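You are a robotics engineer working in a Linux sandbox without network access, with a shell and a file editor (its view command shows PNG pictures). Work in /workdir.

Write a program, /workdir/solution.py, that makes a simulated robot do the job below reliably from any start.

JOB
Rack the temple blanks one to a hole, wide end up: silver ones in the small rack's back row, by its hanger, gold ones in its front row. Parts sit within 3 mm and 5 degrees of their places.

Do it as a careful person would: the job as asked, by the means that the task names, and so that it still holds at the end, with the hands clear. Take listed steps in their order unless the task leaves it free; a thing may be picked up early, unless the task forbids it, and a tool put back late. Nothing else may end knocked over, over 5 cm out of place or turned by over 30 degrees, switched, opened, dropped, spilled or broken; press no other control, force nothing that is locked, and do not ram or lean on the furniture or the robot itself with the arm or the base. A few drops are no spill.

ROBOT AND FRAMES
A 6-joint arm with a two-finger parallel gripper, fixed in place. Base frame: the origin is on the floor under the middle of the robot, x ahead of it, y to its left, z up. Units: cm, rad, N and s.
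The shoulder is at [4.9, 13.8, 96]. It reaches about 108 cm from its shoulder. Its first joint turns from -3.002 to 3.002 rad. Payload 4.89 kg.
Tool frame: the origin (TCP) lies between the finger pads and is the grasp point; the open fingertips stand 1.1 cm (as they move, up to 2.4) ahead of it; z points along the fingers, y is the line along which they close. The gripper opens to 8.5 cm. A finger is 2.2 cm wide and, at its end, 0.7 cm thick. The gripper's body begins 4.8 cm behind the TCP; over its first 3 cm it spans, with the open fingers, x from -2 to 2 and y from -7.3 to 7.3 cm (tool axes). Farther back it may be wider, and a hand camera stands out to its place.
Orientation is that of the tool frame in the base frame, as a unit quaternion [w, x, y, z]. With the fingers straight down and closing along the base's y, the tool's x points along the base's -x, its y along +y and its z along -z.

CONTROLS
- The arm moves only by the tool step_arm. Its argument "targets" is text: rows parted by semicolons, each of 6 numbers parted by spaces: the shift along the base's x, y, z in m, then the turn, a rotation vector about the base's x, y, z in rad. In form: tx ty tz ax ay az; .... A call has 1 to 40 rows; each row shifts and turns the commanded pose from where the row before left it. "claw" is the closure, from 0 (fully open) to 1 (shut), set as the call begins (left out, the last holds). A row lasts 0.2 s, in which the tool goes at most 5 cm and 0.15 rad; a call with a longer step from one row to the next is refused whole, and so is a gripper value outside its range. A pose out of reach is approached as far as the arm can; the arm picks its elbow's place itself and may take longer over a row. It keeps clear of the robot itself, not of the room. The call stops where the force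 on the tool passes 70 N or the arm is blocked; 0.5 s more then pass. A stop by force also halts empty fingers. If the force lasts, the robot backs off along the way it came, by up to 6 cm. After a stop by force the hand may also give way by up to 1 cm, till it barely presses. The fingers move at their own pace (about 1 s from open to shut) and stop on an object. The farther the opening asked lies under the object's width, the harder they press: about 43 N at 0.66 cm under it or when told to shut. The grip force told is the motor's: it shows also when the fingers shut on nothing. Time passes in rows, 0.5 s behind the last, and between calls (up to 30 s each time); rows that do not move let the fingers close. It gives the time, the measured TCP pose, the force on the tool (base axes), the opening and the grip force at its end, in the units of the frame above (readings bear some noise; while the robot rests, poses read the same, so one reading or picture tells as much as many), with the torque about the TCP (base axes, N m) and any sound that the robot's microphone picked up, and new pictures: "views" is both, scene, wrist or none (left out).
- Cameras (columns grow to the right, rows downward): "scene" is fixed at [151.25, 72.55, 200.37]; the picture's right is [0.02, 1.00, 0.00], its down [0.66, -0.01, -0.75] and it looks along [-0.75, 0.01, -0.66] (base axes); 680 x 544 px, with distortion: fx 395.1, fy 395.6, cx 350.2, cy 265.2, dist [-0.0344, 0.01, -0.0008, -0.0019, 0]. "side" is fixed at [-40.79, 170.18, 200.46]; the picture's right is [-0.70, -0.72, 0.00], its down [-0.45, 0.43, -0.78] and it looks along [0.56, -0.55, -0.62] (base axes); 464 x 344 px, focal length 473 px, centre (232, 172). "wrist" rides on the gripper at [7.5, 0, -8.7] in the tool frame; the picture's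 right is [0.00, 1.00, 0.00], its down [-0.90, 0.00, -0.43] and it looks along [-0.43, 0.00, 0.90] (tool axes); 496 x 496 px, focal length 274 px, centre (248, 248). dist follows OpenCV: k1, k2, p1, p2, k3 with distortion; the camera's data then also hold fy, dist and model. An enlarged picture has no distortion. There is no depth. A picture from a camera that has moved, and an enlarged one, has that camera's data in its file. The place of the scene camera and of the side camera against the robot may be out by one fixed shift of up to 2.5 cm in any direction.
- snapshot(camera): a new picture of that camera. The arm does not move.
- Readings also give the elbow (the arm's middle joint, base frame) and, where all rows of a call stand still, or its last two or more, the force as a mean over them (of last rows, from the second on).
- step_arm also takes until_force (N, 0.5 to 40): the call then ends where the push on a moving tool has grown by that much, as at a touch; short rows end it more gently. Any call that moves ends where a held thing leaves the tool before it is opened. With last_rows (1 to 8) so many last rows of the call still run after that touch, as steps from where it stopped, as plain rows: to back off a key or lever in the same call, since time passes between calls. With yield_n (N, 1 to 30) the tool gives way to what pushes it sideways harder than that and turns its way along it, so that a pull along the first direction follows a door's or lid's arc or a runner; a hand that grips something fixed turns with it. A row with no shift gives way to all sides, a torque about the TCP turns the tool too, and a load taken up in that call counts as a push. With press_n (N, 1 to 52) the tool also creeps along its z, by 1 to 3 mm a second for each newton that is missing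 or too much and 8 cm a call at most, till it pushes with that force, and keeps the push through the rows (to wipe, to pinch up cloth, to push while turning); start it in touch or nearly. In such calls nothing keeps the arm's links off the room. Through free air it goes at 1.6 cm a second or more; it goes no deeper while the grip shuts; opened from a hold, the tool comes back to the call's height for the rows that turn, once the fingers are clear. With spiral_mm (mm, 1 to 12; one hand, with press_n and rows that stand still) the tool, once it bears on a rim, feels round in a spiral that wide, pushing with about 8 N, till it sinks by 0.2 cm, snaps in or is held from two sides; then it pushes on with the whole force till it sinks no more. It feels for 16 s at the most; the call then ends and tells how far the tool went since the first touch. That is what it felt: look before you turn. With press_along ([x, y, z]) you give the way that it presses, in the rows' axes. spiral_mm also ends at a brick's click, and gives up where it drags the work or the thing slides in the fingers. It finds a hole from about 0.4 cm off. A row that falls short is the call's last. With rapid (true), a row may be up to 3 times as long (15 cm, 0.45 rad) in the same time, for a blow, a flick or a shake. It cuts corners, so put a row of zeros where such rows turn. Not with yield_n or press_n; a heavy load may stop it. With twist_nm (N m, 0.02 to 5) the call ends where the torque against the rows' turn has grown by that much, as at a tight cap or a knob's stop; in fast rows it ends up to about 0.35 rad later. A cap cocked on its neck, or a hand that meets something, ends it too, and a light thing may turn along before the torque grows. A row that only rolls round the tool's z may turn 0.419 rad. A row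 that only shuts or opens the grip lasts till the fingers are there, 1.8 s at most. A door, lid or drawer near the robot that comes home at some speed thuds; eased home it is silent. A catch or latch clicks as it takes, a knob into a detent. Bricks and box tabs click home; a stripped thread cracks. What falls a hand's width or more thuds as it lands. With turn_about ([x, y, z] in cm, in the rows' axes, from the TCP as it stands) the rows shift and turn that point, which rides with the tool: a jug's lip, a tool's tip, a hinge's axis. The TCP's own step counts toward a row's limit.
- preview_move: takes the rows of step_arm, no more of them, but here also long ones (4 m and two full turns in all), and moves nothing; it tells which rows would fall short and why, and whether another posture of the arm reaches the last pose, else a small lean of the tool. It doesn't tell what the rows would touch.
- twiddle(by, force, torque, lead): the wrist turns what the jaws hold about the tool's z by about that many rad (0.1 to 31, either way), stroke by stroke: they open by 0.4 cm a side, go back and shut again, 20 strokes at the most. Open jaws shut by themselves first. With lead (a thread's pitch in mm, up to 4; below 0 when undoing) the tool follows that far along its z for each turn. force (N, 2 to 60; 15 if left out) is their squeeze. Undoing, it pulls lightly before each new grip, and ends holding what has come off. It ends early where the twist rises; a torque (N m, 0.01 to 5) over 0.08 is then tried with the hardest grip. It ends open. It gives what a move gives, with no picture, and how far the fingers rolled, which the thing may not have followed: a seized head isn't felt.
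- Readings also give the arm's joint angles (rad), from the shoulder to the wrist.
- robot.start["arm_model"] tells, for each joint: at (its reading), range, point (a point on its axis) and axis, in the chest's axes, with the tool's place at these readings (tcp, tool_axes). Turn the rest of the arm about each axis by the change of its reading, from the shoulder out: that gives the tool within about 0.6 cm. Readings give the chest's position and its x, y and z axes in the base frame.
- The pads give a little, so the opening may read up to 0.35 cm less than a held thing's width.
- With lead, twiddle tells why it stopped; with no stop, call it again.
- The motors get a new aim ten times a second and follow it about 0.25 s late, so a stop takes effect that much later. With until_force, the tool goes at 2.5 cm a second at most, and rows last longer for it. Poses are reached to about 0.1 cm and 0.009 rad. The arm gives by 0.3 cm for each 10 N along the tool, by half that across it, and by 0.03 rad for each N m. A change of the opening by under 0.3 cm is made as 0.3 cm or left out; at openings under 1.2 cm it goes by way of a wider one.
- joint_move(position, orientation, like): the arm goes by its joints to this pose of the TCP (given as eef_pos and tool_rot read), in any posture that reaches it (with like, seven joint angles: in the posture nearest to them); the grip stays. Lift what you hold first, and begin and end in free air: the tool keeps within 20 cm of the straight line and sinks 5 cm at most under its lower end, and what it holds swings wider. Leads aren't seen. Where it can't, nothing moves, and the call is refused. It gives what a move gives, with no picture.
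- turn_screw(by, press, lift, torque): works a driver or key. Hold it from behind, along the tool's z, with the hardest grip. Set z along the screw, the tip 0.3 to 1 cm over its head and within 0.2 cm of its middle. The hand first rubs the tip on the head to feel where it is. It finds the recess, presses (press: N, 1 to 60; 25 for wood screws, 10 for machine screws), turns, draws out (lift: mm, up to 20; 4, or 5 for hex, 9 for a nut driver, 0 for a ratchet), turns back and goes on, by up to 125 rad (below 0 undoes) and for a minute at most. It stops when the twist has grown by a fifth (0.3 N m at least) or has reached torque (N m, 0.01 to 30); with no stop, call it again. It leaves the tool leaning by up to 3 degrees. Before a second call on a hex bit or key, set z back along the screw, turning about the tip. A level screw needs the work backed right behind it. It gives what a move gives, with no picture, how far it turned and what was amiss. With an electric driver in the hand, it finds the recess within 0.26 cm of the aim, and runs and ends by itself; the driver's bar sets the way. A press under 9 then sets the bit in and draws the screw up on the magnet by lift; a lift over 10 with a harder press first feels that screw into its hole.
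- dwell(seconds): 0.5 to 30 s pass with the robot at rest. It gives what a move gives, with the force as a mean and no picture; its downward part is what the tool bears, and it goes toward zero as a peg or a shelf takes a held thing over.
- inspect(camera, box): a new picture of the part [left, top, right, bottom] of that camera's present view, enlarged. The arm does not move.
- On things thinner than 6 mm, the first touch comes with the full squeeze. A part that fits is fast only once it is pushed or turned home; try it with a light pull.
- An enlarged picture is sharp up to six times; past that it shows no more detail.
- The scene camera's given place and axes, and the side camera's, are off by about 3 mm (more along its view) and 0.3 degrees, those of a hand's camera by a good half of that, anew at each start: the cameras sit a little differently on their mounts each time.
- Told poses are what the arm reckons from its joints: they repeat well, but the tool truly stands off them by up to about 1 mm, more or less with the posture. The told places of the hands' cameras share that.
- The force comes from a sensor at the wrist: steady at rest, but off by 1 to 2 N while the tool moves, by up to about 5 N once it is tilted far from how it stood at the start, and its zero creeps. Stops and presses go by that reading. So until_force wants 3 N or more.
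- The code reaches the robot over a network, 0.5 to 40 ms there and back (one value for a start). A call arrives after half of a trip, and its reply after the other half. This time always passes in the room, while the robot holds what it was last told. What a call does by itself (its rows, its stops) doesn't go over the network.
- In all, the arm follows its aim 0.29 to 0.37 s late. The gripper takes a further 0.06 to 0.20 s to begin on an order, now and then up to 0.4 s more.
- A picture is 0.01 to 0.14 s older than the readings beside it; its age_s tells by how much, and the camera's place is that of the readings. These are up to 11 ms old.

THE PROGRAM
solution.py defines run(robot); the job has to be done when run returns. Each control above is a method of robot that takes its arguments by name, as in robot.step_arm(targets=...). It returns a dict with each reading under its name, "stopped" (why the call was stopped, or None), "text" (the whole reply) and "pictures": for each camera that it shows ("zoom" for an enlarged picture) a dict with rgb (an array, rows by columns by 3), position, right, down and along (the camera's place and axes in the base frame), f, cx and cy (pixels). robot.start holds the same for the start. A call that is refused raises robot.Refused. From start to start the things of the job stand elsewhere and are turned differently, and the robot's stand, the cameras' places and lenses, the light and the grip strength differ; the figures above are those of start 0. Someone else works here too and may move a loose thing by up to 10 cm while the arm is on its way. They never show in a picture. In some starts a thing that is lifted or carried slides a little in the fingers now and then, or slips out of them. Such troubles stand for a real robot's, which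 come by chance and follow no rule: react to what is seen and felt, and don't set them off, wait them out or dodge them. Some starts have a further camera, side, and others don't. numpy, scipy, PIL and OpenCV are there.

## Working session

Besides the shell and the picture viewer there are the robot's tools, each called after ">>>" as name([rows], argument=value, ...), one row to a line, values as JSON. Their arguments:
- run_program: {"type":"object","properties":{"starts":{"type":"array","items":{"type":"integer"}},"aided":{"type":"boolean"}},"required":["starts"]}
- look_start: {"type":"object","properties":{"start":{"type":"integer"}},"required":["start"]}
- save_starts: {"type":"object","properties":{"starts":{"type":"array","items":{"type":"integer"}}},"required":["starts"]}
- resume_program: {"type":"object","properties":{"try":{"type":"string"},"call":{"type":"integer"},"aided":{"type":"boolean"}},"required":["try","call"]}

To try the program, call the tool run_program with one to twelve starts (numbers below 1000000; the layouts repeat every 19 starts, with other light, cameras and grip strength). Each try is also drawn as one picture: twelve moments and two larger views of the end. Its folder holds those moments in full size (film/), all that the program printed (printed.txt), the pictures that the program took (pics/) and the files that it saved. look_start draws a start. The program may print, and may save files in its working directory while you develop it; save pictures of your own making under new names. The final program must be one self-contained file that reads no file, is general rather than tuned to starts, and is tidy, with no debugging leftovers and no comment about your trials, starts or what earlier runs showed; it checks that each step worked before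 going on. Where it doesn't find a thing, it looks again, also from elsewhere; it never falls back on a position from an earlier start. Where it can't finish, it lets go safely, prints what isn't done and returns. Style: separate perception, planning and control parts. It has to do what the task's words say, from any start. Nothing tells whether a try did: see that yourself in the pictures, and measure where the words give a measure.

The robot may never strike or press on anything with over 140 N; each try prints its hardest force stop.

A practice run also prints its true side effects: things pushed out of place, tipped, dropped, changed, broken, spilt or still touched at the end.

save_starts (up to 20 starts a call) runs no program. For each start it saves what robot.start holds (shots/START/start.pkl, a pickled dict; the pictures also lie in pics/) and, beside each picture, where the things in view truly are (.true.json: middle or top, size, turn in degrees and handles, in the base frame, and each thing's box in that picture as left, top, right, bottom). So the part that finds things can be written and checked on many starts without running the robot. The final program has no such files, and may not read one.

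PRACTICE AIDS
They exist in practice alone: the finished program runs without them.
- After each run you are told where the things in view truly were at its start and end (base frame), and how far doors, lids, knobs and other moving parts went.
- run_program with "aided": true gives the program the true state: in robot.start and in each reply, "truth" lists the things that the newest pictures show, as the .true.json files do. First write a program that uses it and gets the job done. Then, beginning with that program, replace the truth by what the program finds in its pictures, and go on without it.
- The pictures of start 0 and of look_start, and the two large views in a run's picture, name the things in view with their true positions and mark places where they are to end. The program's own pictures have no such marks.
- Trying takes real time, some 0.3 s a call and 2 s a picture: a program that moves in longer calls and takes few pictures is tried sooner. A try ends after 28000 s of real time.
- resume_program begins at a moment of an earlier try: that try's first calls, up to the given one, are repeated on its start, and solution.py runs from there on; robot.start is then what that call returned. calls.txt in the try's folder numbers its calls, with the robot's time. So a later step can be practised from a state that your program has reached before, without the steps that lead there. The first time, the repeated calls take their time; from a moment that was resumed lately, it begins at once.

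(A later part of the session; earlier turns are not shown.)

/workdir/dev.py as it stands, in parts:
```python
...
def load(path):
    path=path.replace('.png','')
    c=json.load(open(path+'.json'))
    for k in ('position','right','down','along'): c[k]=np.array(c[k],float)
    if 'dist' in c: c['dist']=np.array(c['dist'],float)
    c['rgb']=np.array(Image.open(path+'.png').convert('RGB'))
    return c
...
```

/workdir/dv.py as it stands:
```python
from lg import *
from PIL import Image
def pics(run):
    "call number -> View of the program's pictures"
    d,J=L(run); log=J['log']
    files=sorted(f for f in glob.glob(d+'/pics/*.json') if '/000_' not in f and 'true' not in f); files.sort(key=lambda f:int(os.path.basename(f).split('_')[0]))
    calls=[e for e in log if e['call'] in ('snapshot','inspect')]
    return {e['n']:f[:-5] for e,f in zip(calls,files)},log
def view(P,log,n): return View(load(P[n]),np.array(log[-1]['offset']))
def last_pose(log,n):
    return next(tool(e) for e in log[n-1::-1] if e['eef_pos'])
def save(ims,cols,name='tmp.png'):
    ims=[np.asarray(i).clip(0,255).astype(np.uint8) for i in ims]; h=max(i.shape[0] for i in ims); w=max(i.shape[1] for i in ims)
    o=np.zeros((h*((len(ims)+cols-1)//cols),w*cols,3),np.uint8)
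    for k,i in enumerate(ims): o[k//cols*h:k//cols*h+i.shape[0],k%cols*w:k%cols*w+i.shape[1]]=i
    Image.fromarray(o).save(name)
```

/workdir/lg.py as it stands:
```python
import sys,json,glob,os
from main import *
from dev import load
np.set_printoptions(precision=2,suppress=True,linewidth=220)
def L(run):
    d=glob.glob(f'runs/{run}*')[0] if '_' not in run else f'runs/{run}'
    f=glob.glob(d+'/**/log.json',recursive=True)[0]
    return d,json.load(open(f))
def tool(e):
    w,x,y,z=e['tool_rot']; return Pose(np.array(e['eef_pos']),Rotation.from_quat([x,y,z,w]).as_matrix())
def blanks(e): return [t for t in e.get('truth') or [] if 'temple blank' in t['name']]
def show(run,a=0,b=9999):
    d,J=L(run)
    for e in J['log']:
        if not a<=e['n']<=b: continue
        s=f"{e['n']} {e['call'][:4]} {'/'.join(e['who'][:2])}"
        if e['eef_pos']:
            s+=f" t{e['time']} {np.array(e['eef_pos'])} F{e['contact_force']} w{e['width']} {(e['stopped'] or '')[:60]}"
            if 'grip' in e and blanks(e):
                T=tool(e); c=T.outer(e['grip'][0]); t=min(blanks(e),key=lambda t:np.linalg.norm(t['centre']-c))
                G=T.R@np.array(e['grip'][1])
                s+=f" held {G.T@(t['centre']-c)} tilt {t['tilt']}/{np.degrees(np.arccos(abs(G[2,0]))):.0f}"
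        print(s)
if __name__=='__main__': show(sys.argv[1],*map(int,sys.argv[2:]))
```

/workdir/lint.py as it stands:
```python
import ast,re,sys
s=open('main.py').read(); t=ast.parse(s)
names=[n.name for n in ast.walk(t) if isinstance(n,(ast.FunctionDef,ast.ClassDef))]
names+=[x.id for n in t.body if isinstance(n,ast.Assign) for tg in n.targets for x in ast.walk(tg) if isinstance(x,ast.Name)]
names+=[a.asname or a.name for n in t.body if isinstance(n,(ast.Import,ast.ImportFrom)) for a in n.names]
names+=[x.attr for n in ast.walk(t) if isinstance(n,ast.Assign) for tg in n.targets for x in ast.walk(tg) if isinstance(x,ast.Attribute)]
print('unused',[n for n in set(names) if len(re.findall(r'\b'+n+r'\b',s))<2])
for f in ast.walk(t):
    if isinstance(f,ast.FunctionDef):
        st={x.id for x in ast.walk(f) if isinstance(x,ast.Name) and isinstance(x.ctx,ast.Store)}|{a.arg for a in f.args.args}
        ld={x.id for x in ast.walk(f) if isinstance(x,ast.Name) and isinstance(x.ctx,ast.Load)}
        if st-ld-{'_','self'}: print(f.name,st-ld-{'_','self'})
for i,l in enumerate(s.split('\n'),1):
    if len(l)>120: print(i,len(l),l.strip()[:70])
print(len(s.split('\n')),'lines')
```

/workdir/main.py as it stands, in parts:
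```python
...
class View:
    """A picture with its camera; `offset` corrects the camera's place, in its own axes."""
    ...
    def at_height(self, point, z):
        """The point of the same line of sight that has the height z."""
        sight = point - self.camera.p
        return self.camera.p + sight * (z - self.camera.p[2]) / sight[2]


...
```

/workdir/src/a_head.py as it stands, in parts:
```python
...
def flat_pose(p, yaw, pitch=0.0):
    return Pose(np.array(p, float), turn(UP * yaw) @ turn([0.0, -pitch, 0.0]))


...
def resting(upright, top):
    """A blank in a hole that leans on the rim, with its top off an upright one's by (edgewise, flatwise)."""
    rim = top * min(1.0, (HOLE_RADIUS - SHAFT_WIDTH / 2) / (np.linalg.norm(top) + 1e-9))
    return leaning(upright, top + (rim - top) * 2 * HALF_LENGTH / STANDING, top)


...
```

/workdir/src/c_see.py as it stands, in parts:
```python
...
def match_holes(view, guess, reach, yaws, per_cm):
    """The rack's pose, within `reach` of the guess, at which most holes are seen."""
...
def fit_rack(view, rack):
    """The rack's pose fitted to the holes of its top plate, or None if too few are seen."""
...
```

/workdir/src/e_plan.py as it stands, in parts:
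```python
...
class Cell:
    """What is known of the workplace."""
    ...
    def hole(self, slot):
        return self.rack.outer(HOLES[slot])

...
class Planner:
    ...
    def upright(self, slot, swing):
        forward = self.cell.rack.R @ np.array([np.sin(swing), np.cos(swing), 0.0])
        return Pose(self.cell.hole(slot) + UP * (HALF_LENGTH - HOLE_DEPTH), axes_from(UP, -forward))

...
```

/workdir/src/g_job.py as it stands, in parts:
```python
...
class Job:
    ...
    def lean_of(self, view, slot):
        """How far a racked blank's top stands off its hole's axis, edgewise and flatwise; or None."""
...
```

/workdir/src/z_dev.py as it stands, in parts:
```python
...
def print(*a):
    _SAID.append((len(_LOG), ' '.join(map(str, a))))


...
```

View /workdir/tmp.png

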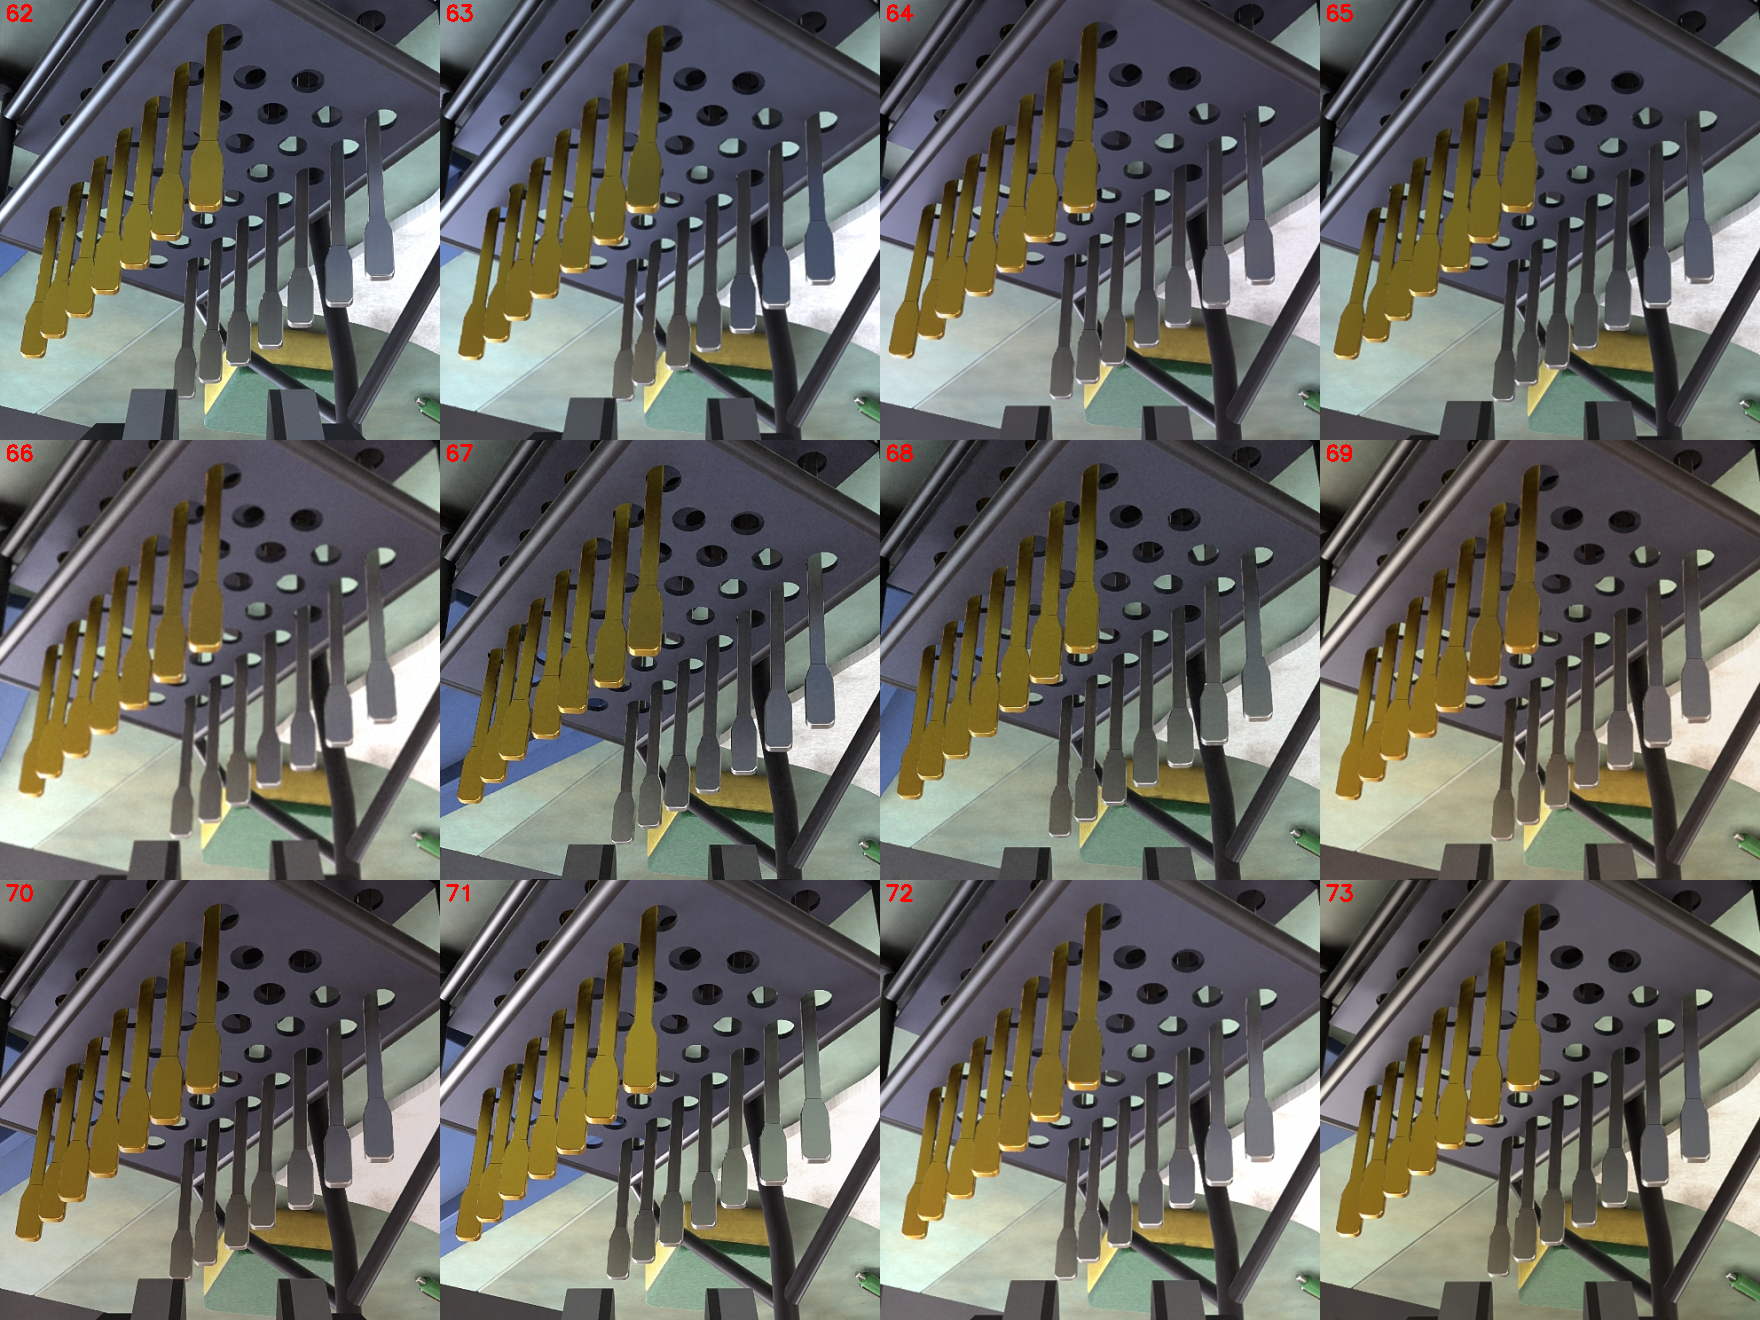

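```bash
cd /workdir; cat > tilt.py <<'EOF'
"tilts measured in the last close-up of each try"
from dv import *
for p in sorted(glob.glob(f'runs/{sys.argv[1]}*'),key=lambda p:int(p.split('start')[1])):
    f=max(glob.glob(p+'/pics/*_zoom.json'),key=lambda f:int(os.path.basename(f).split('_')[0]))[:-5]
    v=View(load(f)); c=v.at_height(v.camera.p+v.camera.R[:,2],85.5)
    racks=[r for r in (fit_rack(v,match_holes(v,flat_pose([*c[:2],83],-np.pi/4),4,np.radians([0,-2,2]),10)),) if r]
    if not racks: print(p,'no rack'); continue
    job=Job.__new__(Job); job.cell=Cell(); job.cell.rack=racks[0]; job.planner=Planner(None,job.cell)
    job.cell.filled={(r,k):np.radians(50 if r else 55) for r in (0,4) for k in range(7)}
    leans=[job.lean_of(v,s) for s in job.cell.filled]
    T=[np.degrees(np.arccos(resting(job.planner.upright(s,0.9),l).R[2,0])) if l is not None else np.nan for s,l in zip(job.cell.filled,leans)]
    out=f"{p.split('start')[1]} "+' '.join('-' if np.isnan(t) else f'{t:.1f}' for t in T)+f'  max {np.nanmax(T):.1f}'
    if os.path.exists(p+'/log.json'):
        e=[e for e in L(os.path.basename(p))[1]['log'] if e['who'][:2]==['zoom','look_at_tops']][-1]
        if blanks(e): out+='  minus truth '+str(np.nanpercentile(np.array(T)-[min(blanks(e),key=lambda t:np.linalg.norm(t['centre']-job.cell.hole(s)))['tilt'] for s in job.cell.filled],[0,50,100]).round(1))
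    print(out)
EOF
python tilt.py 018; python tilt.py 019
```

```text
50 1.4 2.6 2.5 2.6 - 2.5 2.9 2.4 2.9 2.8 3.1 2.1 1.8 1.7  max 3.1  minus truth [-0.9 -0.1  1.1]
51 4.6 3.1 - - - - 4.8 2.5 1.7 3.1 1.8 2.7 2.6 1.3  max 4.8  minus truth [-0.7 -0.   2.8]
52 1.7 2.8 2.2 2.2 3.0 - - 2.9 3.0 3.0 2.1 - - -  max 3.0  minus truth [-0.3 -0.   0.9]
53 1.8 - 1.6 - - - 2.9 2.5 3.5 1.6 2.8 2.1 2.1 2.9  max 3.5  minus truth [-0.9 -0.3  0.8]
54 1.8 2.4 2.5 2.9 - - 3.8 2.2 2.2 2.4 0.9 1.2 2.1 1.6  max 3.8  minus truth [-1.1 -0.3  0.5]
55 2.0 3.1 2.1 2.0 3.5 2.8 3.0 2.5 4.6 2.7 3.5 2.9 2.8 1.4  max 4.6  minus truth [-1.  -0.   0.6]
56 2.1 - - - - - 1.4 2.9 1.7 1.3 2.0 1.7 1.4 -  max 2.9  minus truth [-1.3 -0.5  0.1]
57 2.1 0.9 5.0 3.0 2.4 2.4 3.9 2.1 2.2 2.5 2.9 0.9 1.7 3.2  max 5.0  minus truth [-1.1  0.   1. ]
58 2.0 2.0 1.8 2.6 2.1 - - 2.1 2.1 2.1 2.5 - - -  max 2.6  minus truth [-0.9 -0.4  0.1]
59 1.8 3.3 3.1 2.7 - 2.6 1.6 2.1 2.9 1.8 2.5 2.1 4.0 1.6  max 4.0  minus truth [-0.4  0.3  2. ]
60 1.3 0.9 3.1 2.1 - 2.9 2.3 2.4 2.4 3.1 2.1 1.8 1.4 2.1  max 3.1  minus truth [-1.1 -0.6  0.4]
61 1.8 2.8 2.0 1.4 2.9 2.2 - 12.0 3.3 3.8 3.1 2.6 - -  max 12.0  minus truth [-0.6 -0.1 10. ]
62 1.8 3.3 - 2.4 - - 4.2 2.1 2.4 3.2 1.3 2.0 2.1 1.6  max 4.2
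63 2.2 1.6 3.4 3.4 - - 2.6 2.5 3.2 1.7 1.6 1.7 3.6 1.8  max 3.6
64 1.6 3.7 1.4 3.1 4.6 - 4.2 1.7 2.1 3.1 2.0 2.5 2.6 2.1  max 4.6
65 3.1 - 1.6 3.9 2.6 2.6 3.8 2.6 2.8 3.6 3.3 2.2 3.2 4.2  max 4.2
66 1.8 2.6 3.1 3.1 - - - 1.2 1.7 1.8 2.4 1.4 2.8 1.7  max 3.1
67 1.3 0.8 2.8 2.0 4.0 - 1.2 2.5 2.1 1.6 2.2 2.1 2.1 2.1  max 4.0
68 1.8 1.8 2.6 2.8 0.5 3.1 2.1 2.0 3.1 1.3 3.7 2.4 2.3 2.4  max 3.7
69 1.6 1.8 3.2 - - - 1.2 2.1 2.4 2.5 2.1 2.2 2.6 2.1  max 3.2
70 1.6 1.8 2.9 3.8 4.1 - 4.1 1.8 1.8 2.0 3.3 2.0 2.9 2.2  max 4.1
71 2.0 - 2.6 - - - 1.6 2.1 2.9 3.5 2.5 3.2 2.6 2.9  max 3.5
72 2.3 2.3 3.3 - 2.3 4.5 - 2.8 2.5 2.6 2.0 2.6 3.8 0.8  max 4.5
73 2.6 2.6 - - 2.2 - 2.0 2.5 2.4 3.3 2.2 2.2 1.8 2.2  max 3.3
```

```bash
cd /workdir && ls -la solution.py && cp solution.py /tmp/sol_before.py && cat build.sh && python3 -m py_compile solution.py && wc -l solution.py && grep -nE "open\(|pickle|truth|np\.load|imread|imwrite|\.save\(" solution.py; python3 lint.py 2>&1 | tail -5; ls -dt */ | head -8
```

```text
-rw-r--r-- 1 agent agent 88676 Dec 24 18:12 solution.py
#!/bin/sh
set -e; cd /workdir/src; cat a_head.py b_see.py c_see.py d_see.py e_plan.py f_ctl.py g_job.py > ../main.py
if [ "$1" = final ]; then cp ../main.py ../solution.py; else cat ../main.py z_dev.py $1 > ../solution.py; fi
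cd ..; python -c "import solution"
1828 solution.py
unused ['__matmul__']
1829 lines
__pycache__/
runs/
old/
tmp/
src/
shots/
pics/
start0/
```

```bash
cd /workdir && cat src/a_head.py src/b_see.py src/c_see.py src/d_see.py src/e_plan.py src/f_ctl.py src/g_job.py | cmp - solution.py && echo same_as_clean_build; ls -lt --time-style=full-iso runs | head -15; ls -l --time-style=full-iso solution.py src
```

```text
same_as_clean_build
total 372
drwxr-xr-x 4 agent agent 4096 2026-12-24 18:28:58.329658510 +0000 019_start62
drwxr-xr-x 4 agent agent 4096 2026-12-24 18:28:14.381656656 +0000 019_start68
drwxr-xr-x 4 agent agent 4096 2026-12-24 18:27:56.293655893 +0000 019_start65
drwxr-xr-x 4 agent agent 4096 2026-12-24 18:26:09.049651370 +0000 019_start70
drwxr-xr-x 4 agent agent 4096 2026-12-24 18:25:17.517649196 +0000 019_start71
drwxr-xr-x 4 agent agent 4096 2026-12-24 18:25:15.293649102 +0000 019_start66
drwxr-xr-x 4 agent agent 4096 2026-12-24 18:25:12.557648987 +0000 019_start67
drwxr-xr-x 4 agent agent 4096 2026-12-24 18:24:23.145646903 +0000 019_start72
drwxr-xr-x 4 agent agent 4096 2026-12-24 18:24:07.121646227 +0000 019_start63
drwxr-xr-x 4 agent agent 4096 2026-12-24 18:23:58.301645855 +0000 019_start69
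drwxr-xr-x 4 agent agent 4096 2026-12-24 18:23:48.849645456 +0000 019_start64
drwxr-xr-x 4 agent agent 4096 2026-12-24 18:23:39.805645075 +0000 019_start73
drwxr-xr-x 4 agent agent 4096 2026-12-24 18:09:56.829610363 +0000 018_start55
drwxr-xr-x 4 agent agent 4096 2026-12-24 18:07:02.949603029 +0000 018_start60
-rw-r--r-- 1 agent agent 88676 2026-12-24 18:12:17.132895208 +0000 solution.py

src:
total 108
-rw-r--r-- 1 agent agent  5038 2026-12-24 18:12:17.101570285 +0000 a_head.py
-rw-r--r-- 1 agent agent  6215 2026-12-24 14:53:07.404711182 +0000 b_see.py
-rw-r--r-- 1 agent agent 16725 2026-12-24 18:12:17.112836443 +0000 c_see.py
-rw-r--r-- 1 agent agent  2583 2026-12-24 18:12:17.113213734 +0000 d_see.py
-rw-r--r-- 1 agent agent 27155 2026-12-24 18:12:17.113727864 +0000 e_plan.py
-rw-r--r-- 1 agent agent  4271 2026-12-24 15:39:42.466521795 +0000 f_ctl.py
-rw-r--r-- 1 agent agent 26689 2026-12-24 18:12:17.114194324 +0000 g_job.py
-rw-r--r-- 1 agent agent  2585 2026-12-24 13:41:39.170632940 +0000 z_dev.py
```

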